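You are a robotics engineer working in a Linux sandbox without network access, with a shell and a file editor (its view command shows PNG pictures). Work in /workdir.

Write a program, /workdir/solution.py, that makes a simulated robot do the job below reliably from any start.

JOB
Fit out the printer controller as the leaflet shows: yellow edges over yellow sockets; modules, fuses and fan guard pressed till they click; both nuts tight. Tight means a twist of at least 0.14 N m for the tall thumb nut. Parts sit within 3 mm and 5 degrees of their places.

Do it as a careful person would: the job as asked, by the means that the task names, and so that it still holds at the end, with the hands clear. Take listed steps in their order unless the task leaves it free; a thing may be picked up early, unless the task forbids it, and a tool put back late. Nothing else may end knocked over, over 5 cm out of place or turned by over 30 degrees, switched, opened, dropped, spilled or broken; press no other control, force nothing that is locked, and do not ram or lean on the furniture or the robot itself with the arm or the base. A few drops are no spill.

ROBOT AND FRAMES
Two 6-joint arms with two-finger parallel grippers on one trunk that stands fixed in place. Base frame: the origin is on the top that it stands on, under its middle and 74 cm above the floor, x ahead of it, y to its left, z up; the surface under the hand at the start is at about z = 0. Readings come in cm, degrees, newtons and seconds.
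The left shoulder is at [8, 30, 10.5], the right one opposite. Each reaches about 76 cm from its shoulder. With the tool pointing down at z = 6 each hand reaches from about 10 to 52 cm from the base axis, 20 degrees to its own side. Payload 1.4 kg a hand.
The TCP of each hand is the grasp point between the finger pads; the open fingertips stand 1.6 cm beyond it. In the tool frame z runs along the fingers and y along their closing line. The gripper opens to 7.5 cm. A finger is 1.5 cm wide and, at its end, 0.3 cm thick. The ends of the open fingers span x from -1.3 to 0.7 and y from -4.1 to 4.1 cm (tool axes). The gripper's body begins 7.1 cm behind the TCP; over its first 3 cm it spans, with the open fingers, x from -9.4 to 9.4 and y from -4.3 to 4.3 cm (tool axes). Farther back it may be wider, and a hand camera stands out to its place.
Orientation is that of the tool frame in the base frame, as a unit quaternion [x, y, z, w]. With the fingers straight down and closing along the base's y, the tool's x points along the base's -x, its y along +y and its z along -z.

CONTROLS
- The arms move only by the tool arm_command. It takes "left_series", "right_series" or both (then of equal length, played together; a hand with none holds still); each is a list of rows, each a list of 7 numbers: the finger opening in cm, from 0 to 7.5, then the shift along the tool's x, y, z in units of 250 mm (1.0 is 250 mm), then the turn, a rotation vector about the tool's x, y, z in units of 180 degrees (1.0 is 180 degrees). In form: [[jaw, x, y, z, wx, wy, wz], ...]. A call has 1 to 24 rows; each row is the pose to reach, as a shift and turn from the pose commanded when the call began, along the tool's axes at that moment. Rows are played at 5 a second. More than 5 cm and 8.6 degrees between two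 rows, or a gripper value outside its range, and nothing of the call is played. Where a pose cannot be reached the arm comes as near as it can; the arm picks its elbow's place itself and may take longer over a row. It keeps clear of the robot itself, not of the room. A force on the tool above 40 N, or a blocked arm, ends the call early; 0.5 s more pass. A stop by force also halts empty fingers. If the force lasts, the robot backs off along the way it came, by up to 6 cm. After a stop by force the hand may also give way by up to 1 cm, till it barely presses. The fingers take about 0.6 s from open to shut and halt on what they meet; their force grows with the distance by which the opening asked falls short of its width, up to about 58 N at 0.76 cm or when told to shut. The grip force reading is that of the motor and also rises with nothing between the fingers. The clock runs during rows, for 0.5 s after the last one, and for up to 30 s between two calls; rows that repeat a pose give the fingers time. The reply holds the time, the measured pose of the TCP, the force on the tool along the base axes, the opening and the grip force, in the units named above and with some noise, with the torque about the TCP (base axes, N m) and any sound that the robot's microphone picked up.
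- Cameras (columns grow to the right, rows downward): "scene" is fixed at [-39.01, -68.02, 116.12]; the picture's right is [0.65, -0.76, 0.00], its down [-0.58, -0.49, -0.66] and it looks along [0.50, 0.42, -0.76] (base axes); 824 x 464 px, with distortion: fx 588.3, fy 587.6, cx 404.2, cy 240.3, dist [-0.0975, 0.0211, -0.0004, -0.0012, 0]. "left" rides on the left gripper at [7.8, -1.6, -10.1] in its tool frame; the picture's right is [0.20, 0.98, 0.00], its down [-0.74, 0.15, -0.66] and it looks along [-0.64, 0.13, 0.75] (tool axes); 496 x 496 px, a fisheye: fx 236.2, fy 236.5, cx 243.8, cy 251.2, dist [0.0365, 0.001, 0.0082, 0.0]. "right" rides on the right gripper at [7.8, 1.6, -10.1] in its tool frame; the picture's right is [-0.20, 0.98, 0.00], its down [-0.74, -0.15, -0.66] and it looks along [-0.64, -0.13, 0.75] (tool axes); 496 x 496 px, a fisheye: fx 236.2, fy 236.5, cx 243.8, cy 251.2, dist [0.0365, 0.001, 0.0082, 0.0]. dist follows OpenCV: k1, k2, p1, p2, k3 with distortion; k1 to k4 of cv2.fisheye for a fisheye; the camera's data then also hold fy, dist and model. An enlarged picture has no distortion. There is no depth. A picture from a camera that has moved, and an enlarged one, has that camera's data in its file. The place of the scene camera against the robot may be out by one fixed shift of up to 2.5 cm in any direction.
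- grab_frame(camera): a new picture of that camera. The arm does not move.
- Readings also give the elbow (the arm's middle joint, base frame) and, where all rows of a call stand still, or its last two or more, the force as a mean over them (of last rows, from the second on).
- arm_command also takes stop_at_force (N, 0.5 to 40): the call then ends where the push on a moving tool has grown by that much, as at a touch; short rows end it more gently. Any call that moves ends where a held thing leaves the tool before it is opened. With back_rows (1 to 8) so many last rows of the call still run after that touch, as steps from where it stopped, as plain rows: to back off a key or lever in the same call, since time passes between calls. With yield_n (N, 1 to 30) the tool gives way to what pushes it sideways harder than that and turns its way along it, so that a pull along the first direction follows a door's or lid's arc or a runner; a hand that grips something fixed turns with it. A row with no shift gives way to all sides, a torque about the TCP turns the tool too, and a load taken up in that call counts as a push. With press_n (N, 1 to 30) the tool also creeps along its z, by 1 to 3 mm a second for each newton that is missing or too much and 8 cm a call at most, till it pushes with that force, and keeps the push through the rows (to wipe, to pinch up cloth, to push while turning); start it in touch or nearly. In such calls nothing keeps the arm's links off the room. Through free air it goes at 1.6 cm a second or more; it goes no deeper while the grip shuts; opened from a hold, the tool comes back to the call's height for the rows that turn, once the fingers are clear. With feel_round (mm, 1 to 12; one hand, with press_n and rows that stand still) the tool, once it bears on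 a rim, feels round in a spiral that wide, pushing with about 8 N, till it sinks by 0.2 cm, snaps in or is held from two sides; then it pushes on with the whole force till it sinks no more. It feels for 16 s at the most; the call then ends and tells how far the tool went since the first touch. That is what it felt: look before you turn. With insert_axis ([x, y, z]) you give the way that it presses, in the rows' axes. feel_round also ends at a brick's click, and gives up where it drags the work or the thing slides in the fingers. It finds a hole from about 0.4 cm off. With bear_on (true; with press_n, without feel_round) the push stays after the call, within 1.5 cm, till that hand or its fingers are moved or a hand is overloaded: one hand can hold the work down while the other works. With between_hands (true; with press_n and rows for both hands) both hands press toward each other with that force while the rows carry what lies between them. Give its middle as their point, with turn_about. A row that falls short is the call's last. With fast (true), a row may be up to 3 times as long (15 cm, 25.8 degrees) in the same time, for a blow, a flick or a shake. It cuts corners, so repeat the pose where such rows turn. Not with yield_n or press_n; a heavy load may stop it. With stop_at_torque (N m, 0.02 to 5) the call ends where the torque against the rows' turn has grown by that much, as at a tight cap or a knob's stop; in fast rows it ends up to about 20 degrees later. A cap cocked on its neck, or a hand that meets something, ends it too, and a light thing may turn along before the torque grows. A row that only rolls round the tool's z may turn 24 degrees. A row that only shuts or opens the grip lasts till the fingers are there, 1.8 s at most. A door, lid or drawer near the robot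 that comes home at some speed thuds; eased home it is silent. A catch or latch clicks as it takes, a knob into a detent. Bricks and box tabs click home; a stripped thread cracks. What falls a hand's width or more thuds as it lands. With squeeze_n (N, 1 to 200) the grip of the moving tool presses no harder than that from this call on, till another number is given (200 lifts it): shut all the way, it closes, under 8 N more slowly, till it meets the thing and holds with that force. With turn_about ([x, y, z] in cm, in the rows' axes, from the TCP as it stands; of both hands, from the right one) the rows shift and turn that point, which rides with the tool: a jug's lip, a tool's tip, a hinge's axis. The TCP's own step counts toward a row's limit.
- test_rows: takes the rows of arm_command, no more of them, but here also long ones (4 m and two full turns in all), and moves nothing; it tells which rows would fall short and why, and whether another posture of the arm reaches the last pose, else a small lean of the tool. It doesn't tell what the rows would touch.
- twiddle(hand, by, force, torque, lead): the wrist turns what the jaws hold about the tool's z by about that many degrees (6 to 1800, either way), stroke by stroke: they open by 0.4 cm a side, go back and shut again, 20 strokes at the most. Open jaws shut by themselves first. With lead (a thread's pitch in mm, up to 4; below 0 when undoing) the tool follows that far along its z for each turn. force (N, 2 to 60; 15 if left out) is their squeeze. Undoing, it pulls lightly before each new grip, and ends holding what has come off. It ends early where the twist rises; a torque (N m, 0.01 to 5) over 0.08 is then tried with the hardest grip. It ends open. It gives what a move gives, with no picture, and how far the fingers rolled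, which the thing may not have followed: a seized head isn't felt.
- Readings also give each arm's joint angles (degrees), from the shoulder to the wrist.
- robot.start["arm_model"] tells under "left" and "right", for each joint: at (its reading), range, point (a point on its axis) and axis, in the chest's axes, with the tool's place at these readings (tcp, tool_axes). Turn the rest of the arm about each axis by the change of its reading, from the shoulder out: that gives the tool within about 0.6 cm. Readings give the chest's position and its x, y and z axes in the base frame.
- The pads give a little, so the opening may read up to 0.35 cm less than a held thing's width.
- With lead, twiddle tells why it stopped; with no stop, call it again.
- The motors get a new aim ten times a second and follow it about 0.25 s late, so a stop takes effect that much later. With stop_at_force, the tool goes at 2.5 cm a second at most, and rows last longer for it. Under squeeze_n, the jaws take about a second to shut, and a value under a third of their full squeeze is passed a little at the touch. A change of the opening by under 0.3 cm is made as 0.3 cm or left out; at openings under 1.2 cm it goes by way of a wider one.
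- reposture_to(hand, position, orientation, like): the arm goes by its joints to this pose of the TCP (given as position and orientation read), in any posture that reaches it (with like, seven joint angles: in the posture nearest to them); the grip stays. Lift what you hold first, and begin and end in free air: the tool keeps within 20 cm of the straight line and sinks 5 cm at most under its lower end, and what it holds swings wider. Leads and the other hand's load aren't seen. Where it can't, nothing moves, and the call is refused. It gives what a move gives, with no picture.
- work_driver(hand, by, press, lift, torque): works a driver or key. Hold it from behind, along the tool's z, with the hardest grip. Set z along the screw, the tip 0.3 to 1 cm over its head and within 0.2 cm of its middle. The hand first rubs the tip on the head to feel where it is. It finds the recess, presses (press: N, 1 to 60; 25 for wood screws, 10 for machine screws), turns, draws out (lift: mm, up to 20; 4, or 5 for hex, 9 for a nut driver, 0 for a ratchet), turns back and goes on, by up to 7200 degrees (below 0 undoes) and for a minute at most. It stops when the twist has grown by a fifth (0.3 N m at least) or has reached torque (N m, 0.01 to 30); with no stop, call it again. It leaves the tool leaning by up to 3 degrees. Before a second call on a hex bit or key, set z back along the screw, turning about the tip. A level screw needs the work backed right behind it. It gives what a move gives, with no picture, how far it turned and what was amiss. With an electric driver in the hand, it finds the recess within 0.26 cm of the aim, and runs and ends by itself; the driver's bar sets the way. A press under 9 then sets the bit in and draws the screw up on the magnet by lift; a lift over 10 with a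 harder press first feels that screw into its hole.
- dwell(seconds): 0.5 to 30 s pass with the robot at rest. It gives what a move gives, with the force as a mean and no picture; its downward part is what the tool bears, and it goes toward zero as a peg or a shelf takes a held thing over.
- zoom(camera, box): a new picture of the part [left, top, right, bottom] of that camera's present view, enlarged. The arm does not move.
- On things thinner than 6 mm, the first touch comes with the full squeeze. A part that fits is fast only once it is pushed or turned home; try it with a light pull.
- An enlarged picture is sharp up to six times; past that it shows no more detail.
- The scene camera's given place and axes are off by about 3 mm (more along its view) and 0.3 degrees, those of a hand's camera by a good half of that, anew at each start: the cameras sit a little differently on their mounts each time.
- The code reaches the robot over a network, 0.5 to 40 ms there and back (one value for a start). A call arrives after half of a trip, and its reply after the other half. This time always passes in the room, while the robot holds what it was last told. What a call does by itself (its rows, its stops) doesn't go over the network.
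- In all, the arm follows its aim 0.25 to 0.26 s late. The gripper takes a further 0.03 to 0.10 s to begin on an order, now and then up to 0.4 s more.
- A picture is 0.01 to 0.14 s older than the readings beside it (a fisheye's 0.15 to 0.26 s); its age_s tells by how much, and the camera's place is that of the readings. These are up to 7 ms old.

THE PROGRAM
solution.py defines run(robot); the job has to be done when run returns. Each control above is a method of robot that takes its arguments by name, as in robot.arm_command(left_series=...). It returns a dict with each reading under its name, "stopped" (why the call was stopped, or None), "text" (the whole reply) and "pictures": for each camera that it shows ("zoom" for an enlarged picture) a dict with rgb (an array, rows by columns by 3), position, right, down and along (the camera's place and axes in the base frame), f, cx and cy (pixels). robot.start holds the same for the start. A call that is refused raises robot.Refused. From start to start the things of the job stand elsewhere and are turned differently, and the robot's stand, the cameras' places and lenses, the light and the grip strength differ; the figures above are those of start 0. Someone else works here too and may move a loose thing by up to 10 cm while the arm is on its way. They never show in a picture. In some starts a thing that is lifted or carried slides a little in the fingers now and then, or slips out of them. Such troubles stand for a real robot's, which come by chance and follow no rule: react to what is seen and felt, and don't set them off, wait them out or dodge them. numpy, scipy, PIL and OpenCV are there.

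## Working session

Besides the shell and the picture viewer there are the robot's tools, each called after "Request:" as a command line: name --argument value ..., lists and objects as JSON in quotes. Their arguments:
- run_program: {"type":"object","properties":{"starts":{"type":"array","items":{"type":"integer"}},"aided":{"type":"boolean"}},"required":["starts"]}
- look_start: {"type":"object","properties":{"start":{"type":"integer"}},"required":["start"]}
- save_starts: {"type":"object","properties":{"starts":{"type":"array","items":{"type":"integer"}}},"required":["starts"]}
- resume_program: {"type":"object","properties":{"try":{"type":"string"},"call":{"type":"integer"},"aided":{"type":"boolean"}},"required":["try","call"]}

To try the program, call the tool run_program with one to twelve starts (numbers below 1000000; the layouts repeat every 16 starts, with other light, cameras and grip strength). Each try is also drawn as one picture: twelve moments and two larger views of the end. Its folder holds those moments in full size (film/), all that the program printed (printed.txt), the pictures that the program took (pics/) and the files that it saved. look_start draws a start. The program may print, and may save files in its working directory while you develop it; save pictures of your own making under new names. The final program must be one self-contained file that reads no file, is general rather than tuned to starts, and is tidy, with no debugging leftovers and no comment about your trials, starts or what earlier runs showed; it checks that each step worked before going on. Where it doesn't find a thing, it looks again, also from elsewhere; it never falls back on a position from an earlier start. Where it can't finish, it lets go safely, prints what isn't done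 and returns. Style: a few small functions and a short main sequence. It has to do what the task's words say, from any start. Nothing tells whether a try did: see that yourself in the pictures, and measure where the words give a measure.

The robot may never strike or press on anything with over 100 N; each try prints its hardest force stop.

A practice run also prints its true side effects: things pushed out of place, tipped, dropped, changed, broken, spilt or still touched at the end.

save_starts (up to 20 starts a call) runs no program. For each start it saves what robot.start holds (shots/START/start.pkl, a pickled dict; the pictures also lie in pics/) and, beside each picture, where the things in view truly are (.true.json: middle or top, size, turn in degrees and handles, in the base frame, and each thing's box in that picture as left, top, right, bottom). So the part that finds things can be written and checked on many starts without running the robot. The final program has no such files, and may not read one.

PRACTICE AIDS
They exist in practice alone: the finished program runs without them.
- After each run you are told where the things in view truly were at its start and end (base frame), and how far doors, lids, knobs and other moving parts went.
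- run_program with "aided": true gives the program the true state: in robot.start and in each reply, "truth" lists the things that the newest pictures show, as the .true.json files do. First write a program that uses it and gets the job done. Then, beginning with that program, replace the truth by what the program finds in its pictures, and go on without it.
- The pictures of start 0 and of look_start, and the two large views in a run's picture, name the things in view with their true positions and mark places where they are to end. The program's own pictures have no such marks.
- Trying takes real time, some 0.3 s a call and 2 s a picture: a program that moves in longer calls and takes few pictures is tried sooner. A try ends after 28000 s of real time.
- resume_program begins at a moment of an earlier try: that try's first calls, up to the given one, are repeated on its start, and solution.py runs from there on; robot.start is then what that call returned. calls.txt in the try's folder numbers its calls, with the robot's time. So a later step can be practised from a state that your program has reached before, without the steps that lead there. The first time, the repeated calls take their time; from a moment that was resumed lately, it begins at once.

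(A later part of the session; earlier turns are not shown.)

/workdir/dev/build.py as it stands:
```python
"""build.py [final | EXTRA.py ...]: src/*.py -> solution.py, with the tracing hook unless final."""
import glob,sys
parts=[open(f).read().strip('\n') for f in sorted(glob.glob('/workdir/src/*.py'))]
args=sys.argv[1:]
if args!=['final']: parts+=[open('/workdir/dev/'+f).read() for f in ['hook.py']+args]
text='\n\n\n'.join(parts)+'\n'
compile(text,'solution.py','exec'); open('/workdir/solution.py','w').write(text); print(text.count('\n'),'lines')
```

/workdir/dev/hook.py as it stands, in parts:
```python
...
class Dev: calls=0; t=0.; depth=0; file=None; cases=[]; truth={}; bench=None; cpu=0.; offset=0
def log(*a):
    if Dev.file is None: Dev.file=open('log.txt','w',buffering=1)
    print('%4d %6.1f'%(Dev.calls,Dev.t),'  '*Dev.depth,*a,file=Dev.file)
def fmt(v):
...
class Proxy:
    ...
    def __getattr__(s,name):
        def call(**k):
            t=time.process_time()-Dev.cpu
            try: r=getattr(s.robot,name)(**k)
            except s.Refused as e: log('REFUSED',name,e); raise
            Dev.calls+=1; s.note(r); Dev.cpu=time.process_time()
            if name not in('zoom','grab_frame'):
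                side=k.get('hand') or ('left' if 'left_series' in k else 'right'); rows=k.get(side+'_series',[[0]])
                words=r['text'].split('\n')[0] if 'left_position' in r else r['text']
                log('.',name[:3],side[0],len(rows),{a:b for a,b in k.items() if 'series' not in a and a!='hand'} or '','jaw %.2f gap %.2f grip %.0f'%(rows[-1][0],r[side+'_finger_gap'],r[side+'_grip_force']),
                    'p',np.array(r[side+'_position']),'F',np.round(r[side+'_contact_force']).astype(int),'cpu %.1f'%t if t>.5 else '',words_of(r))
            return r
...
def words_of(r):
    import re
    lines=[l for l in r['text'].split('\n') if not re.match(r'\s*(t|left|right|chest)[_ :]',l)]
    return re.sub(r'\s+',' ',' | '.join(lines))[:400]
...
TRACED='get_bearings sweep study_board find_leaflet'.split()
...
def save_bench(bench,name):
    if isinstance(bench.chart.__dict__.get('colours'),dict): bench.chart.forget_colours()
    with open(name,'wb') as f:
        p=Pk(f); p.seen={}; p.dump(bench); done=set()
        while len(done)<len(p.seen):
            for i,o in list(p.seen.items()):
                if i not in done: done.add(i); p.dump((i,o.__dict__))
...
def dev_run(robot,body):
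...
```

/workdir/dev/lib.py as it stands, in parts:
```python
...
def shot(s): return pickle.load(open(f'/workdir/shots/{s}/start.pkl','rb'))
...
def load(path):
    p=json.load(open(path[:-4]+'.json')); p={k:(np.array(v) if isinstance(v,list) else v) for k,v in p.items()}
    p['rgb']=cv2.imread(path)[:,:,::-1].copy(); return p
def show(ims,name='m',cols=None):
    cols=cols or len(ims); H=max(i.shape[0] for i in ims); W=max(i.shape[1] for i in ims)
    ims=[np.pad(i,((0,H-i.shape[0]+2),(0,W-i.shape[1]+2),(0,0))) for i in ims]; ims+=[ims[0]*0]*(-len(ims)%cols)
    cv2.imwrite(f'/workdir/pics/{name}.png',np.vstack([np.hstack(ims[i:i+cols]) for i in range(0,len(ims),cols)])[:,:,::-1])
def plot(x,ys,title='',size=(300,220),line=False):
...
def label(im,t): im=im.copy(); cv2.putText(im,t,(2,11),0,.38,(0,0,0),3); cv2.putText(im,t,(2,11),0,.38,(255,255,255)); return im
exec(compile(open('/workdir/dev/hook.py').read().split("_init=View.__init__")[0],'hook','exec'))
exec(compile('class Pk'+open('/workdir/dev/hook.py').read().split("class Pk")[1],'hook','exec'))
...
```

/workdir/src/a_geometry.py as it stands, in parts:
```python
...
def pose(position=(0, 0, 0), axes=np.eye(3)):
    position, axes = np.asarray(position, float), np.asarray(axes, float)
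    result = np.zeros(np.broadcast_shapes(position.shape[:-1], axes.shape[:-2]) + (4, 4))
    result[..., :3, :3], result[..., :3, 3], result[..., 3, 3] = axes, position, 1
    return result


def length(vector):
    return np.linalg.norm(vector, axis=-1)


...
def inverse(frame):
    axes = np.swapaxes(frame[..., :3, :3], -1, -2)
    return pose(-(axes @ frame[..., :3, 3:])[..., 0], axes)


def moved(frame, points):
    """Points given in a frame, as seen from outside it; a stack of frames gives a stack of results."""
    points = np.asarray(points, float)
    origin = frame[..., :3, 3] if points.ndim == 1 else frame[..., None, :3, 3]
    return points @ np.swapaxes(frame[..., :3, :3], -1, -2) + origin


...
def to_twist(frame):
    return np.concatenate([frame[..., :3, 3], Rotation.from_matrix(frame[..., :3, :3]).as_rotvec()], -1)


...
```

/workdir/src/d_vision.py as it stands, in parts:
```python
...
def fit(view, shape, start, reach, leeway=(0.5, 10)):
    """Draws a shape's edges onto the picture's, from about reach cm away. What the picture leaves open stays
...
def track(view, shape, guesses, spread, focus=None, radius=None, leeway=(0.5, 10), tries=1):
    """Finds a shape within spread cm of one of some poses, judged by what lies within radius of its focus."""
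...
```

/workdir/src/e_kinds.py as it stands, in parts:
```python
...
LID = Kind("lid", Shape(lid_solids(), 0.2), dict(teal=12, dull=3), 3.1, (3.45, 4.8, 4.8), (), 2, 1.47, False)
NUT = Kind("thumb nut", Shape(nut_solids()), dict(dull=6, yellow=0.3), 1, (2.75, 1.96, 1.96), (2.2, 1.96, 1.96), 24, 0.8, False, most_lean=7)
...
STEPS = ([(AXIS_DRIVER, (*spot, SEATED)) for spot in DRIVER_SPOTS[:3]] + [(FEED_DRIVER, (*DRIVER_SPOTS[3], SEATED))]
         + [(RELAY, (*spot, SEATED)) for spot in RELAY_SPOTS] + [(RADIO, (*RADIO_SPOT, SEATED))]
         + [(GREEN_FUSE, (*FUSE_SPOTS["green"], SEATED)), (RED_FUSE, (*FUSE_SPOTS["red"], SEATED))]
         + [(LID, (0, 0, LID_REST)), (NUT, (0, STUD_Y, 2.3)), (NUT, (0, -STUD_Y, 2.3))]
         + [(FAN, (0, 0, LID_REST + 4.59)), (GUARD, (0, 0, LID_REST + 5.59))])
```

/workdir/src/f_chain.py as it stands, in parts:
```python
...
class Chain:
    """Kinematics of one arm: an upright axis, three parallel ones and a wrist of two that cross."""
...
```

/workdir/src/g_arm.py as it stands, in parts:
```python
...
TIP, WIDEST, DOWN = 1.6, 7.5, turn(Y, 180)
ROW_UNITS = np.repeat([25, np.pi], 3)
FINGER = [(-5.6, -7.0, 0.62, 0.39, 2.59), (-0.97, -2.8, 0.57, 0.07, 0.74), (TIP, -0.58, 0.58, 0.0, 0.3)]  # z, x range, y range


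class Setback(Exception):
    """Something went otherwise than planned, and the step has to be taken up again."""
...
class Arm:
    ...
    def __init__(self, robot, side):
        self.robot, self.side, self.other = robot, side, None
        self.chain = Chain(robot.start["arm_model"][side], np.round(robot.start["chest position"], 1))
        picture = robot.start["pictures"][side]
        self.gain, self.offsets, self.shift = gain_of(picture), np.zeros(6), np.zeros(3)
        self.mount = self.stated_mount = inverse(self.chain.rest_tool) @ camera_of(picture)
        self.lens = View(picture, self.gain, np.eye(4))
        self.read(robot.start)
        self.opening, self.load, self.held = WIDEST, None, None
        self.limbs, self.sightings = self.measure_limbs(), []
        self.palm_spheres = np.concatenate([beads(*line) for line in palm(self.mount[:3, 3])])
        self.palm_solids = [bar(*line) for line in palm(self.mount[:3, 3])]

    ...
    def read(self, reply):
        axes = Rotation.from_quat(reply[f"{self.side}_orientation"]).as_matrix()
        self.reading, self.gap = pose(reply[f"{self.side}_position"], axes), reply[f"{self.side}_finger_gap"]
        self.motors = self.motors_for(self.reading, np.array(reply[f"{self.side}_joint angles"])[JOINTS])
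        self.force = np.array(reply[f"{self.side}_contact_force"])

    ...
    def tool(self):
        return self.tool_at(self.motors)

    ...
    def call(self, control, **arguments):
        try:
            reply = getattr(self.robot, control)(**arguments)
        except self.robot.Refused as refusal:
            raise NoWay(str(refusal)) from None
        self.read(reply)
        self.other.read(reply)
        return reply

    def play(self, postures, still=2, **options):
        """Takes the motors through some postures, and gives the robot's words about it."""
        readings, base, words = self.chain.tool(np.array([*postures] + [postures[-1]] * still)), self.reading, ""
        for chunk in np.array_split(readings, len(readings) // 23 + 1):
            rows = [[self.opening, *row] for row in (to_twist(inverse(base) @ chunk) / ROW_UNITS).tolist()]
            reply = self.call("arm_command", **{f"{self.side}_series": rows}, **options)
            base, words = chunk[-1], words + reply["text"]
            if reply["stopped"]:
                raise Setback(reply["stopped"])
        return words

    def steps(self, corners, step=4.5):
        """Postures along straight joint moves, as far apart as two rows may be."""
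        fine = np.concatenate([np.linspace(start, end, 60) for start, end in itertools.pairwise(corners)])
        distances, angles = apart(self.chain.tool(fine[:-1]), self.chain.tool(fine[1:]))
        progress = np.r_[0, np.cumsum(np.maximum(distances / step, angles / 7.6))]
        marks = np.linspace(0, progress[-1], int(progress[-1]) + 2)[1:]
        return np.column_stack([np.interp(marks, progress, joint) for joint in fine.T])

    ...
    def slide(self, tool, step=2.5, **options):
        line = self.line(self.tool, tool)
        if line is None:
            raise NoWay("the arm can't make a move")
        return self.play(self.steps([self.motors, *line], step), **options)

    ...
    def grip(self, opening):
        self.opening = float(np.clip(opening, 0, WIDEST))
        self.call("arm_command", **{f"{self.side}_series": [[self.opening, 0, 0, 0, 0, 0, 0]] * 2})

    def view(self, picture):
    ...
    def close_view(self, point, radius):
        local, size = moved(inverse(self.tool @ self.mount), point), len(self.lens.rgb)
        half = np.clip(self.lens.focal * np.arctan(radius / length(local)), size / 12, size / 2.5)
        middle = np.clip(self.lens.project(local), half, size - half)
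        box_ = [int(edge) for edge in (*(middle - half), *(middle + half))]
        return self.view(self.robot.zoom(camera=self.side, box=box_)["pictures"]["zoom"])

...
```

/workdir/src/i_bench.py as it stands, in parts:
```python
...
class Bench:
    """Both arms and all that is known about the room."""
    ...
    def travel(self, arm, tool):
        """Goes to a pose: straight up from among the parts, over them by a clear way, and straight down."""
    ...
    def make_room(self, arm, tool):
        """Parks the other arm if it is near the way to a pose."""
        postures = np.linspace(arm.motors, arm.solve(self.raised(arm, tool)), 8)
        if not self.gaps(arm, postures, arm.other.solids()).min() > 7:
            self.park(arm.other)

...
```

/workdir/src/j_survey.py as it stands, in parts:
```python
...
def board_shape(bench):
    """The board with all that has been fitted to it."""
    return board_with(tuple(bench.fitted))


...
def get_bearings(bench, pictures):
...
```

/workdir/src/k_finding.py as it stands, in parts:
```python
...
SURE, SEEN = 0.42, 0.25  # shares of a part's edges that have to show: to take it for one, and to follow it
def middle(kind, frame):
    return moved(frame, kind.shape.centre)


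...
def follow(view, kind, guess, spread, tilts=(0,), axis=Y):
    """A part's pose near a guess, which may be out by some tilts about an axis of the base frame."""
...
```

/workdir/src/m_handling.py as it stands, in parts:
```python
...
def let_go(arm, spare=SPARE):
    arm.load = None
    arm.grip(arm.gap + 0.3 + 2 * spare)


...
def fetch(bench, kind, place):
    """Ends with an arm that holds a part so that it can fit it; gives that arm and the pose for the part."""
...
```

View /workdir/pics/m.png

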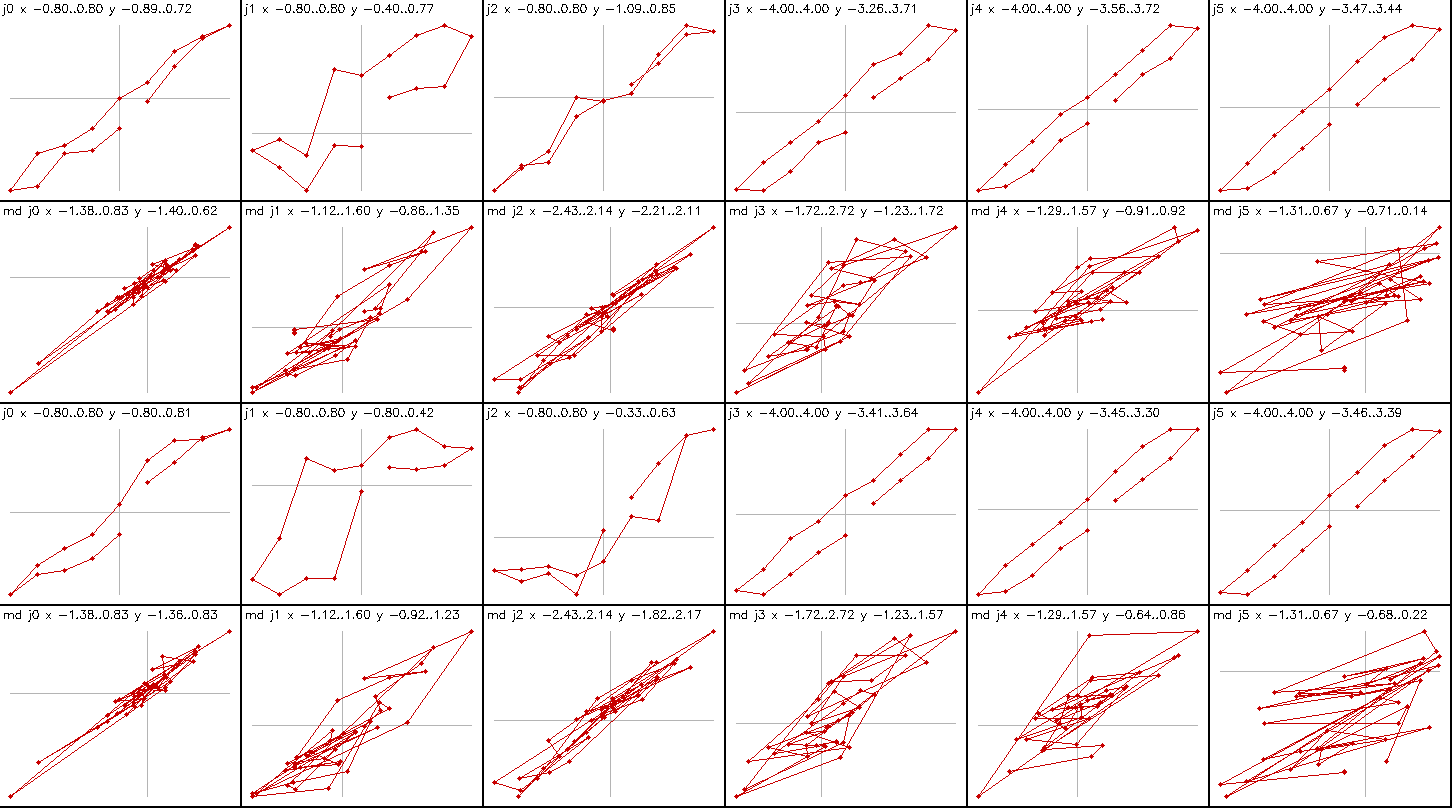

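```bash
cd /workdir/dev; cat > f2.py <<'EOF'
from lib import *
ims=[]
for r,s in (('014_start0',0),('014_start3',3)):
    out,q0=pickle.load(open(f'../runs/{r}/fric.pkl','rb'))
    ch=Chain(shot(s)['arm_model']['right'],np.array([0,0,10.5]))
    c=np.array([e[1] for e in out]); m=np.array([e[2] for e in out]); tags=np.array([e[0] for e in out])
    Tc,Tm=ch.tool(c),ch.tool(m)
    err=moved(Tm,3*Z)-moved(Tc,3*Z); rot=np.degrees(Rotation.from_matrix(Tm[:,:3,:3]@Tc[:,:3,:3].swapaxes(1,2)).as_rotvec())
    for t in ('j0','j1','j2','j3','j4','j5','r'):
        k=tags==t; print(t,err[k].mean(0),err[k].std(0),rot[k].mean(0),rot[k].std(0),(m-c)[k].std(0))
    if s==0:
        for i in np.flatnonzero(tags=='j1'): print(c[i]-q0,m[i]-c[i],err[i],rot[i],out[i][4])
    k=np.flatnonzero(tags=='r')
    for j in range(6):
        ims.append(plot(c[k,j]-m[k-1,j],[m[k,j]-c[k,j]],'j%d'%j,(240,200)))
show(ims,cols=6)
EOF
python f2.py
```

```text
j0 [-0.02 -0.02 -0.12] [0.11 0.07 0.12] [0.02 0.28 0.26] [0.15 0.2  0.12] [0.11 0.08 0.22 0.06 0.07 0.05]
j1 [-0.02 -0.05 -0.11] [0.05 0.05 0.15] [-0.03  0.29  0.18] [0.16 0.22 0.06] [0.05 0.28 0.18 0.09 0.06 0.04]
j2 [0.05 0.03 0.04] [0.04 0.05 0.04] [ 0.18 -0.03  0.18] [0.08 0.09 0.05] [0.04 0.12 0.17 0.09 0.04 0.04]
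j3 [ 0.02  0.01 -0.04] [0.18 0.14 0.07] [0.01 0.2  0.19] [0.37 0.43 0.07] [0.05 0.15 0.26 0.65 0.06 0.05]
j4 [ 0.11  0.01 -0.08] [0.14 0.14 0.04] [-0.06 -0.01  0.14] [0.44 0.38 0.11] [0.09 0.07 0.17 0.15 0.57 0.04]
j5 [-0.02  0.07 -0.07] [0.08 0.05 0.06] [0.16 0.26 0.02] [0.15 0.16 0.75] [0.07 0.06 0.16 0.06 0.1  0.76]
r [ 0.04 -0.04 -0.  ] [0.17 0.14 0.1 ] [-0.03 -0.04  0.07] [0.4  0.47 0.45] [0.09 0.26 0.28 0.51 0.34 0.46]
[0.  0.2 0.  0.  0.  0. ] [-0.2   0.06 -0.    0.14 -0.22 -0.29] [-0.02 -0.1  -0.03] [0.02 0.27 0.12] [ 2.7  0.7 -0.2]
[0.  0.4 0.  0.  0.  0. ] [-0.09 -0.08 -0.09  0.16 -0.21 -0.29] [-0.02 -0.02  0.09] [0.13 0.1  0.23] [-0.5 -0.9 -0.4]
[0.  0.6 0.  0.  0.  0. ] [-0.11 -0.27  0.    0.06 -0.22 -0.31] [ 0.   -0.02  0.16] [ 0.25 -0.06  0.23] [-0.4 -0.3  0.4]
[0.  0.8 0.  0.  0.  0. ] [-0.15 -0.11  0.16 -0.09 -0.26 -0.2 ] [-0.02 -0.04 -0.  ] [0.2  0.11 0.09] [-1.8 -2.6  0.5]
[0.  0.6 0.  0.  0.  0. ] [-0.19  0.17 -0.02  0.01 -0.27 -0.25] [ 0.02 -0.05 -0.09] [0.08 0.27 0.09] [-2.  -1.2 -0.9]
[0.  0.4 0.  0.  0.  0. ] [-0.12  0.3   0.03  0.07 -0.16 -0.31] [-0.05 -0.09 -0.19] [-0.16  0.4   0.22] [2.7 2.5 0.8]
[0.  0.2 0.  0.  0.  0. ] [-0.14  0.36  0.18  0.01 -0.27 -0.33] [-0.1 -0.1 -0.3] [-0.16  0.58  0.23] [-0.3  0.  -0.8]
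[0. 0. 0. 0. 0. 0.] [-0.15  0.41  0.1  -0.02 -0.27 -0.34] [-0.06 -0.07 -0.29] [-0.13  0.54  0.23] [ 1.8  1.  -0.9]
[ 0.  -0.2  0.   0.   0.   0. ] [-0.02  0.65 -0.23  0.17 -0.2  -0.22] [-0.05  0.02 -0.3 ] [-0.23  0.58  0.23] [ 1.1  0.6 -1.7]
[ 0.  -0.4  0.   0.   0.   0. ] [-0.1   0.25  0.05  0.03 -0.11 -0.21] [-0.03 -0.08 -0.17] [-0.15  0.32  0.12] [3.  1.5 0.4]
[ 0.  -0.6  0.   0.   0.   0. ] [-0.16  0.56 -0.28  0.2  -0.22 -0.26] [ 0.02 -0.04 -0.22] [-0.15  0.5   0.13] [-0.3 -0.2 -2.4]
[ 0.  -0.8  0.   0.   0.   0. ] [-0.13  0.68 -0.29  0.19 -0.16 -0.24] [ 0.03 -0.04 -0.29] [-0.25  0.55  0.13] [ 0.1  0.7 -1.2]
[ 0.  -0.6  0.   0.   0.   0. ] [-0.12  0.36 -0.26  0.18 -0.11 -0.24] [ 0.05 -0.04 -0.1 ] [-0.11  0.27  0.13] [1.9 1.1 0.3]
[ 0.  -0.4  0.   0.   0.   0. ] [-0.12  0.    0.37 -0.04 -0.12 -0.34] [-0.11 -0.16 -0.16] [-0.16  0.32  0.24] [2.2 2.1 0.8]
[ 0.  -0.2  0.   0.   0.   0. ] [ 0.    0.11 -0.11 -0.02 -0.15 -0.22] [ 0.02  0.06 -0.02] [0.09 0.06 0.24] [-2.1 -1.7 -0.7]
[0. 0. 0. 0. 0. 0.] [-0.05 -0.09 -0.1  -0.03 -0.16 -0.27] [0.05 0.04 0.1 ] [ 0.21 -0.1   0.24] [0.  0.2 0.8]
j0 [-0.13  0.03 -0.1 ] [0.12 0.08 0.1 ] [0.16 0.2  0.3 ] [0.15 0.17 0.15] [0.15 0.07 0.27 0.08 0.06 0.05]
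j1 [-0.05  0.07  0.01] [0.09 0.07 0.11] [0.23 0.09 0.28] [0.2  0.2  0.11] [0.1  0.31 0.24 0.17 0.07 0.06]
j2 [-0.08  0.03 -0.02] [0.11 0.04 0.1 ] [0.15 0.22 0.26] [0.13 0.16 0.08] [0.07 0.06 0.23 0.05 0.05 0.04]
j3 [-0.1   0.03 -0.  ] [0.21 0.14 0.06] [0.1  0.18 0.27] [0.3  0.47 0.05] [0.04 0.04 0.16 0.65 0.06 0.04]
j4 [ 0.08  0.05 -0.04] [0.15 0.15 0.06] [ 0.18 -0.17  0.2 ] [0.49 0.38 0.13] [0.07 0.08 0.22 0.26 0.61 0.04]
j5 [-0.12  0.08 -0.06] [0.05 0.03 0.04] [0.24 0.27 0.14] [0.11 0.13 0.68] [0.09 0.06 0.15 0.09 0.1  0.63]
r [-0.07 -0.04 -0.05] [0.15 0.15 0.11] [-0.09 -0.02  0.16] [0.43 0.45 0.46] [0.1  0.27 0.28 0.5  0.39 0.44]
```

View /workdir/pics/m.png

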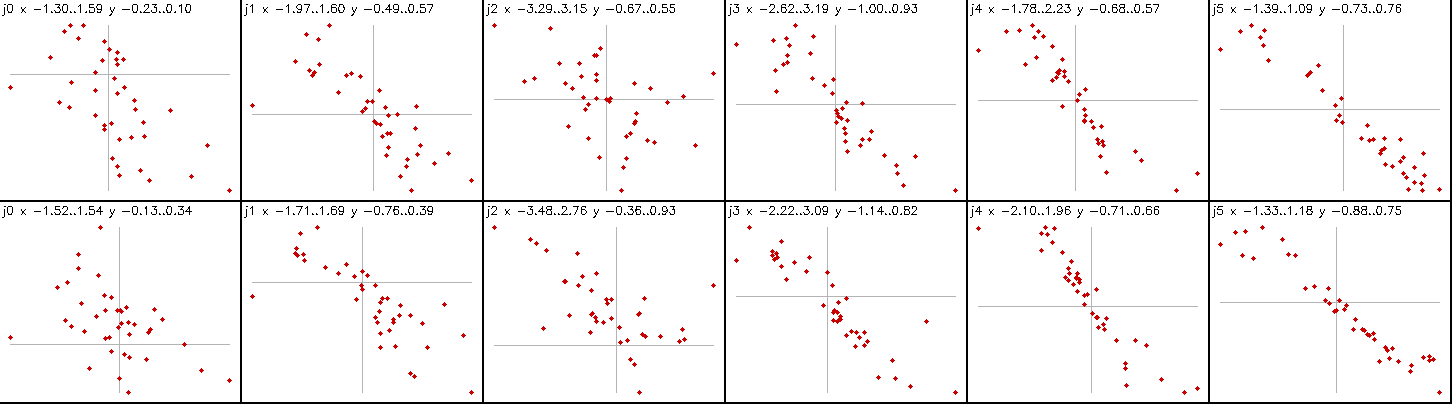

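```bash
cd /workdir/dev; cat > f3.py <<'EOF'
from lib import *
D=[]
for r,s in (('014_start0',0),('014_start3',3)):
    out,q0=pickle.load(open(f'../runs/{r}/fric.pkl','rb'))
    ch=Chain(shot(s)['arm_model']['right'],np.array([0,0,10.5]))
    c=np.array([e[1] for e in out]); m=np.array([e[2] for e in out]); tags=np.array([e[0] for e in out])
    D.append((ch,c,m,tags))
def pred(p,c,m,mode):
    step=c[1:]-m[:-1]; b=p[:6]
    if mode==0: return c[1:]-np.clip(step,-b,b)
    return c[1:]-b*np.tanh(step/p[6:12])
for mode in (0,1):
    res=lambda p:np.concatenate([(pred(p,c,m,mode)-m[1:]).ravel() for ch,c,m,t in D])
    p=least_squares(res,np.r_[[.1,.3,.1,.6,.5,.6],[.5]*6]).x; print(p,res(p).reshape(-1,6).std(0))
    for ch,c,m,t in D:
        e=moved(ch.tool(m[1:]),3*Z)-moved(ch.tool(pred(p,c,m,mode)),3*Z)
        for g in ('r','j0','j1','j3'): print(g,e[t[1:]==g].std(0),end=' ')
        print(e.mean(0))
EOF
python f3.py
```

```text
[0.07 0.32 0.25 0.62 0.56 0.66 0.5  0.5  0.5  0.5  0.5  0.5 ] [0.09 0.12 0.24 0.15 0.1  0.09]
r [0.1  0.08 0.07] j0 [0.06 0.07 0.06] j1 [0.06 0.07 0.07] j3 [0.07 0.06 0.07] [ 0.03 -0.01 -0.  ]
r [0.08 0.08 0.07] j0 [0.12 0.05 0.09] j1 [0.06 0.04 0.05] j3 [0.05 0.05 0.04] [-0.05 -0.02 -0.04]
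[-0.1   0.35  0.29  0.7   0.59  0.72 -0.2   0.37  0.41  0.82  0.61  0.72] [0.08 0.12 0.23 0.15 0.09 0.08]
r [0.1  0.07 0.07] j0 [0.06 0.07 0.07] j1 [0.05 0.06 0.06] j3 [0.07 0.05 0.06] [ 0.03 -0.01 -0.01]
r [0.08 0.08 0.06] j0 [0.1  0.05 0.07] j1 [0.06 0.04 0.05] j3 [0.06 0.05 0.04] [-0.05 -0.01 -0.04]
```

```bash
cd /workdir; python - <<'EOF'
import re
p='src/g_arm.py'; s=open(p).read()
s=s.replace('''ROW_UNITS = np.repeat([25, np.pi], 3)
''','''ROW_UNITS = np.repeat([25, np.pi], 3)
LAG = np.array([0.07, 0.32, 0.25, 0.62, 0.56, 0.66])  # degrees that friction keeps each joint behind its command
''')
s=s.replace('''        self.opening, self.load, self.held = WIDEST, None, None
''','''        self.opening, self.load, self.held = WIDEST, None, None
        self.lead, self.clicked = np.zeros(6), False
''')
old=s[s.index('    def play(self'):s.index('    def steps(self')]
new='''    def play(self, postures, still=2, **options):
        """Takes the motors through some postures. At the end each is led on by as much as friction holds it back."""
        reached = self.motors
        for posture in postures:
            reached = posture - np.clip(posture - reached, -LAG, LAG)
        aim = postures[-1] + LAG * np.clip((postures[-1] - reached) / 0.15, -1, 1)
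        readings, base = self.chain.tool(np.array([*postures] + [aim] * still)), self.chain.tool(self.motors + self.lead)
        for chunk in np.array_split(readings, len(readings) // 23 + 1):
            stopped = self.command((to_twist(inverse(base) @ chunk) / ROW_UNITS).tolist(), **options)
            base, self.lead = chunk[-1], np.clip(aim - self.motors, -LAG - 0.1, LAG + 0.1) * (not stopped)
            if stopped:
                raise Setback(stopped)

'''
s=s.replace(old,new)
s=s.replace('''        self.other.read(reply)
        return reply
''','''        self.other.read(reply)
        self.clicked |= any(sound in reply["text"].partition("heard:")[2] for sound in ("snap", "click"))
        return reply

    def command(self, rows, **options):
        """Plays some rows; gives the reason if they were stopped."""
        return self.call("arm_command", **{f"{self.side}_series": [[self.opening, *row] for row in rows]}, **options)["stopped"]
''')
s=s.replace('''        self.call("arm_command", **{f"{self.side}_series": [[self.opening, 0, 0, 0, 0, 0, 0]] * 2})
''','''        self.command([[0] * 6] * 2)

    def press(self, way, force, rows=6, **options):
        """Presses in a direction of the base frame."""
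        self.command([[0] * 6] * rows, press_n=force, insert_axis=(way @ self.tool[:3, :3]).tolist(), **options)
''')
s=s.replace('angles / 7.6','angles / 7.2').replace('def steps(self, corners, step=4.5)','def steps(self, corners, step=4.3)')
s=s.replace("        return self.play(self.steps([self.motors, *line], step), **options)","        self.play(self.steps([self.motors, *line], step), **options)")
open(p,'w').write(s)
EOF
cat > src/n_fitting.py <<'EOF'
# ---------------------------------------------------------------- fitting a part

def sight_place(bench, arm, goal):
    """From one close picture: a goal on the board as it shows there. The load's pose in the hand is renewed."""
    kind, place, part = arm.load, inverse(bench.board) @ goal, arm.tool @ arm.held
    radius = kind.shape.radius + 1.6
    view = arm.close_view((middle(kind, part) + goal[:3, 3] + kind.entry * Z) / 2, radius)
    seen = fit(view, kind.shape, part, 0.12, (0.2, 3))
    part = seen.frame if seen.share > SURE - 0.08 else follow(view, kind, part, 0.5, (0, 12, -12), arm.tool[:3, 1])
    arm.held = inverse(arm.tool) @ part
    view.blockers.append((kind.shape, part))
    board = track(view, board_shape(bench), [bench.board], 0.7, place[:3, 3] + 0.6 * Z, radius, (0.5, 0.4))
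    if board.share < SEEN:
        raise Setback("its place can't be made out")
    return board.frame @ place


def miss_of(arm, seen):
    miss = to_twist(inverse(seen) @ arm.tool @ arm.held)
    log('miss', miss[:3], np.degrees(miss[3:]), 'held', fmt(arm.held))
    return miss[:3], np.degrees(miss[3:])


def line_up(bench, arm, goal):
    """Brings the load to just over its place; gives the place as last seen."""
    kind = arm.load
    for count in range(8):
        seen = sight_place(bench, arm, goal)
        shift, angles = miss_of(arm, seen)
        if length(shift[:2]) < 0.08 + 0.01 * count and shift[2] < kind.entry + 0.55 and length(angles) < 1.5 + 0.3 * count:
            break
        arm.slide(seen @ pose((kind.entry + 0.3) * Z) @ inverse(arm.held), 1.0, still=1)
    return seen


def fit_part(bench, arm, goal):
    kind, arm.clicked = arm.load, False
    bench.make_room(arm, goal @ inverse(arm.held))
    bench.travel(arm, goal @ pose((kind.entry + 1.8) * Z) @ inverse(arm.held))
    for _ in range(4):
        seen = line_up(bench, arm, goal)
        down = -seen[:3, 2]
        arm.press(down, 4)
        shift, angles = miss_of(arm, sight_place(bench, arm, goal))
        if length(shift[:2]) < 0.24:
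            if shift[2] > 0.35:
                arm.press(down, 15 if kind.clicks else 8, feel_round=2)
                shift, angles = miss_of(arm, sight_place(bench, arm, goal))
            if kind.clicks and not arm.clicked:
                arm.press(down, 16)
            if kind.clicks and not arm.clicked:
                arm.press(down, 28)
            arm.press(down, 1, 8)
            shift, angles = miss_of(arm, sight_place(bench, arm, goal))
            if arm.clicked or not kind.clicks and shift[2] < 0.35:
                break
        arm.slide(pose((kind.entry + 1.0 - shift[2]) * Z) @ arm.tool)
    if kind is NUT:
        for _ in range(4):
            reply = arm.call("twiddle", hand=arm.side, by=1080, lead=0.8, torque=0.25, force=20)
            log(reply["text"])
            arm.close_view(goal[:3, 3], 4)
        arm.opening = arm.gap
    let_go(arm, 0.25)
    arm.slide(arm.tool @ pose(-3 * Z))
    view = arm.close_view(goal[:3, 3], kind.shape.radius + 1.6)
    board = track(view, board_shape(bench), [bench.board], 0.7, (inverse(bench.board) @ goal)[:3, 3], kind.shape.radius + 1.6, (0.5, 0.4))
    seen = board.frame @ inverse(bench.board) @ goal
    log('final   ', fmt(inverse(seen) @ follow(view, kind, seen, 0.5)))
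EOF
python - <<'EOF'
p='/workdir/dev/hook.py'; s=open(p).read()
s=s.replace("{a:b for a,b in k.items() if 'series' not in a and a!='hand'}","{a:b for a,b in k.items() if 'series' not in a and a not in('hand','insert_axis')}")
s=s.replace("(t|left|right|chest)[_ :]","(t|left|right|chest|stops)[_ :]")
open(p,'w').write(s)
EOF
cat > dev/r_try.py <<'EOF'
TRACED+='find inspect identify pick_up close_in take_hold look_in_hand hand_over lay_down fetch line_up fit_part chart_anew Bench.park'.split()
PLAN={0:[4,6,7,8],3:[9,10,11,12,13],4:[7,8,4,6],5:[9,10,12,13]}
def body(robot):
    bench=Bench(robot); get_bearings(bench,robot.start['pictures'])
    for n in PLAN[int(os.getcwd().split('start')[-1])]:
        kind,place=STEPS[n]
        save_bench(bench,'bench%d_%d.pkl'%(n,Dev.calls)); log('STEP',n)
        try:
            arm,goal=fetch(bench,kind,place); fit_part(bench,arm,goal); bench.fitted.append((kind,place))
        except (Setback,Missing) as e:
            log('FAILED',n,e); print('failed',n,e)
            if any(a.load for a in bench.arms) or kind is LID: return
def run(robot): dev_run(robot,body)
EOF
python dev/build.py r_try.py
```

```text
1825 lines
```

Request:
run_program --starts '[0,3,4,5]'

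```text
start 0: the program ran to its end; ended at 279 s after 152 calls; force stops 0; side effects: cb fuse1 is still touched; picture: runs/015_start0/film.png
truly, at the start (base frame, cm): controller lid middle [48.5, -33.7, 3.1], turned 110.0 degrees; cooling fan middle [10.4, -6.1, 0.5], turned -170.0 degrees; axis driver middle [7.0, 6.8, 0.7], turned 106.0 degrees; axis driver middle [41.2, 8.3, 0.7], turned -105.0 degrees; axis driver middle [33.0, 45.3, 0.7], turned -69.0 degrees; feed driver middle [20.9, 34.7, 1.0], turned -177.0 degrees; heater relay middle [16.8, 3.7, 0.8], turned -5.0 degrees; heater relay middle [12.5, 10.3, 0.8], turned -154.0 degrees; radio module middle [33.5, 26.2, 1.4], turned 63.0 degrees; red fuse middle [31.4, 13.0, 0.4], turned -129.0 degrees; green fuse middle [43.6, 15.7, 0.2], turned -80.0 degrees; fan guard middle [23.1, -40.4, 0.4], turned -151.0 degrees; tall thumb nut middle [18.5, -1.9, 1.0], turned 164.0 degrees; tall thumb nut middle [31.3, -23.3, 1.0], turned 96.0 degrees; fuse holder middle [41.0, 27.0, 0.6], turned -90.0 degrees; parts pad middle [27.7, 26.6, 0.3], turned -96.0 degrees
truly, at the end (base frame, cm): controller lid middle [48.5, -33.7, 3.1], turned 110.0 degrees; cooling fan middle [10.4, -6.1, 0.5], turned -170.0 degrees; axis driver middle [7.0, 6.8, 0.7], turned 106.0 degrees; axis driver middle [41.2, 8.3, 0.7], turned -105.0 degrees; axis driver middle [33.0, 45.3, 0.7], turned -69.0 degrees; feed driver middle [20.9, 34.7, 1.0], turned -177.0 degrees; heater relay middle [10.7, 1.1, 0.8], turned -1.0 degrees; heater relay middle [12.5, 10.3, 0.8], turned -154.0 degrees; radio module middle [48.3, 12.9, 1.2], turned -100.0 degrees; red fuse middle [31.4, 13.0, 0.4], turned -129.0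 degrees; green fuse middle [37.8, 15.7, 11.1], turned -19.0 degrees; fan guard middle [23.1, -40.4, 0.4], turned -151.0 degrees; tall thumb nut middle [18.5, -1.9, 1.0], turned 164.0 degrees; tall thumb nut middle [31.3, -23.3, 1.0], turned 96.0 degrees; fuse holder middle [41.0, 27.0, 0.6], turned -90.0 degrees; parts pad middle [27.7, 26.6, 0.3], turned -96.0 degrees
failed 4 the part is out of sight
failed 6 the fingers didn't meet the part
failed 7 the part is out of sight
015_start0 t 279 real 392 calls 152

start 3: the program ran to its end; ended at 907 s after 424 calls; force stops 0; side effects: none; picture: runs/015_start3/film.png
truly, at the start (base frame, cm): controller lid middle [52.3, -39.3, 3.1], turned -137.0 degrees; cooling fan middle [33.9, -41.5, 0.5], turned 67.0 degrees; axis driver middle [34.5, 15.4, 0.7], turned -131.0 degrees; axis driver middle [48.0, 14.1, 0.7], turned 150.0 degrees; axis driver middle [44.9, 8.7, 0.7], turned 122.0 degrees; feed driver middle [24.8, 12.3, 0.7], turned -61.0 degrees; heater relay middle [52.4, 28.6, 0.8], turned -97.0 degrees; heater relay middle [50.1, -9.4, 0.8], turned 73.0 degrees; radio module middle [18.6, 17.6, 0.8], turned 93.0 degrees; red fuse middle [29.4, 42.1, 0.2], turned 89.0 degrees; green fuse middle [20.0, 6.1, 0.2], turned -142.0 degrees; fan guard middle [24.9, -23.6, 0.4], turned 13.0 degrees; tall thumb nut middle [17.7, -14.9, 1.0], turned -27.0 degrees; tall thumb nut middle [20.2, -34.5, 1.0], turned 115.0 degrees; parts pad middle [34.0, 27.0, 0.3], turned -90.0 degrees; fuse holder middle [46.0, 27.0, 0.6], turned -90.0 degrees
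truly, at the end (base frame, cm): controller lid middle [34.0, 0.0, 4.7], turned -90.0 degrees; cooling fan middle [34.0, 0.0, 6.6], turned 90.0 degrees; axis driver middle [34.5, 15.4, 0.7], turned -131.0 degrees; axis driver middle [48.0, 14.1, 0.7], turned 150.0 degrees; axis driver middle [44.9, 8.7, 0.7], turned 122.0 degrees; feed driver middle [24.8, 12.3, 0.7], turned -61.0 degrees; heater relay middle [52.4, 28.6, 0.8], turned -97.0 degrees; heater relay middle [50.1, -9.4, 0.8], turned 73.0 degrees; radio module middle [18.6, 17.6, 0.8], turned 93.0 degrees; red fuse middle [29.4, 42.1, 0.2], turned 89.0 degrees; green fuse middle [20.0, 6.1, 0.2], turned -142.0 degrees; fan guard middle [24.9, -23.6, 0.4], turned 13.0 degrees; tall thumb nut middle [30.5, -9.8, 2.3], turned 119.0 degrees; tall thumb nut middle [34.0, 9.2, 4.4], turned -7.0 degrees; parts pad middle [34.0, 27.0, 0.3], turned -90.0 degrees; fuse holder middle [46.0, 27.0, 0.6], turned -90.0 degrees
failed 13 it lies out of reach
015_start3 t 907 real 1436 calls 424

start 4: the program ran to its end; ended at 415 s after 314 calls; force stops 0; side effects: cb radio is still touched; picture: runs/015_start4/film.png
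truly, at the start (base frame, cm): controller lid middle [44.6, -26.8, 3.1], turned 1.0 degrees; cooling fan middle [29.2, -20.0, 0.5], turned 80.0 degrees; axis driver middle [33.2, 37.2, 1.3], turned 160.0 degrees; axis driver middle [12.4, 14.8, 0.7], turned -132.0 degrees; axis driver middle [20.7, 24.3, 0.7], turned 156.0 degrees; heater relay middle [33.1, 15.6, 0.8], turned 152.0 degrees; heater relay middle [41.4, 5.3, 1.2], turned 25.0 degrees; radio module middle [19.2, 18.4, 0.8], turned 87.0 degrees; red fuse middle [46.4, 7.1, 0.2], turned 68.0 degrees; green fuse middle [44.9, 11.9, 0.2], turned -127.0 degrees; fan guard middle [33.0, -37.2, 0.4], turned -49.0 degrees; tall thumb nut middle [10.6, -8.5, 1.0], turned 170.0 degrees; tall thumb nut middle [13.1, -2.5, 1.0], turned 143.0 degrees; parts pad middle [34.7, 30.5, 0.3], turned -93.0 degrees; fuse holder middle [46.0, 27.0, 0.6], turned -90.0 degrees; leaflet middle [62.7, 2.5, 13.3], turned -94.0 degrees
truly, at the end (base frame, cm): controller lid middle [44.6, -26.8, 3.1], turned 1.0 degrees; cooling fan middle [29.2, -20.0, 0.5], turned 80.0 degrees; axis driver middle [33.2, 37.2, 1.3], turned 160.0 degrees; axis driver middle [12.4, 14.8, 0.7], turned -132.0 degrees; axis driver middle [20.7, 24.3, 0.7], turned 156.0 degrees; feed driver middle [16.2, 37.3, 0.7], turned -122.0 degrees; heater relay middle [31.6, 5.4, 2.6], turned -90.0 degrees; heater relay middle [41.4, 5.3, 1.2], turned 25.0 degrees; radio module middle [19.3, 18.5, 3.8], turned 86.0 degrees; red fuse middle [29.8, -6.7, 2.2], turned -19.0 degrees; green fuse middle [31.7, -5.6, 1.5], turned 90.0 degrees; fan guard middle [33.0, -37.2, 0.4], turned -49.0 degrees; tall thumb nut middle [10.6, -8.5, 1.0], turned 170.0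 degrees; tall thumb nut middle [13.1, -2.5, 1.0], turned 143.0 degrees; parts pad middle [34.7, 30.5, 0.3], turned -93.0 degrees; fuse holder middle [46.0, 27.0, 0.6], turned -90.0 degrees
failed 6 no clear way
015_start4 t 415 real 665 calls 314

start 5: the program ran to its end; ended at 108 s after 55 calls; force stops 0; side effects: none; picture: runs/015_start5/film.png
truly, at the start (base frame, cm): controller lid middle [54.5, -48.1, 3.1], turned -88.0 degrees; cooling fan middle [26.6, -48.3, 0.5], turned -165.0 degrees; axis driver middle [44.2, 7.1, 0.7], turned -169.0 degrees; axis driver middle [44.5, 30.9, 0.7], turned 64.0 degrees; axis driver middle [44.1, -2.0, 1.0], turned -33.0 degrees; feed driver middle [27.0, 25.7, 1.1], turned -153.0 degrees; heater relay middle [37.4, 21.9, 1.4], turned -16.0 degrees; heater relay middle [20.0, 22.3, 0.8], turned 51.0 degrees; radio module middle [26.0, 30.7, 0.8], turned -178.0 degrees; red fuse middle [19.8, -5.0, 0.2], turned 94.0 degrees; green fuse middle [13.2, 4.0, 0.2], turned -82.0 degrees; fan guard middle [21.5, -21.1, 0.4], turned -18.0 degrees; tall thumb nut middle [40.6, -35.2, 1.0], turned 170.0 degrees; tall thumb nut middle [20.0, -37.2, 1.0], turned 116.0 degrees; parts pad middle [34.2, 17.2, 0.3], turned -89.0 degrees; fuse holder middle [46.0, 17.0, 0.6], turned -90.0 degrees
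truly, at the end (base frame, cm): controller lid middle [61.0, -52.8, 3.1], turned -87.0 degrees; cooling fan middle [26.6, -48.3, 0.5], turned -165.0 degrees; axis driver middle [44.2, 7.1, 0.7], turned -169.0 degrees; axis driver middle [44.5, 30.9, 0.7], turned 64.0 degrees; axis driver middle [44.1, -2.0, 1.0], turned -33.0 degrees; feed driver middle [27.0, 25.7, 1.1], turned -153.0 degrees; heater relay middle [37.4, 21.9, 1.4], turned -16.0 degrees; heater relay middle [20.0, 22.3, 0.8], turned 51.0 degrees; radio module middle [26.0, 30.7, 0.8], turned -178.0 degrees; red fuse middle [19.8, -5.0, 0.2], turned 94.0 degrees; green fuse middle [13.2, 4.0, 0.2], turned -82.0 degrees; fan guard middle [21.5, -21.1, 0.4], turned -18.0 degrees; tall thumb nut middle [40.6, -35.2, 1.0], turned 170.0 degrees; tall thumb nut middle [20.0, -37.2, 1.0], turned 116.0 degrees; parts pad middle [34.2, 17.2, 0.3], turned -89.0 degrees; fuse holder middle [46.0, 17.0, 0.6], turned -90.0 degrees
failed 9 the part lies otherwise than it seemed
015_start5 t 108 real 139 calls 55
```

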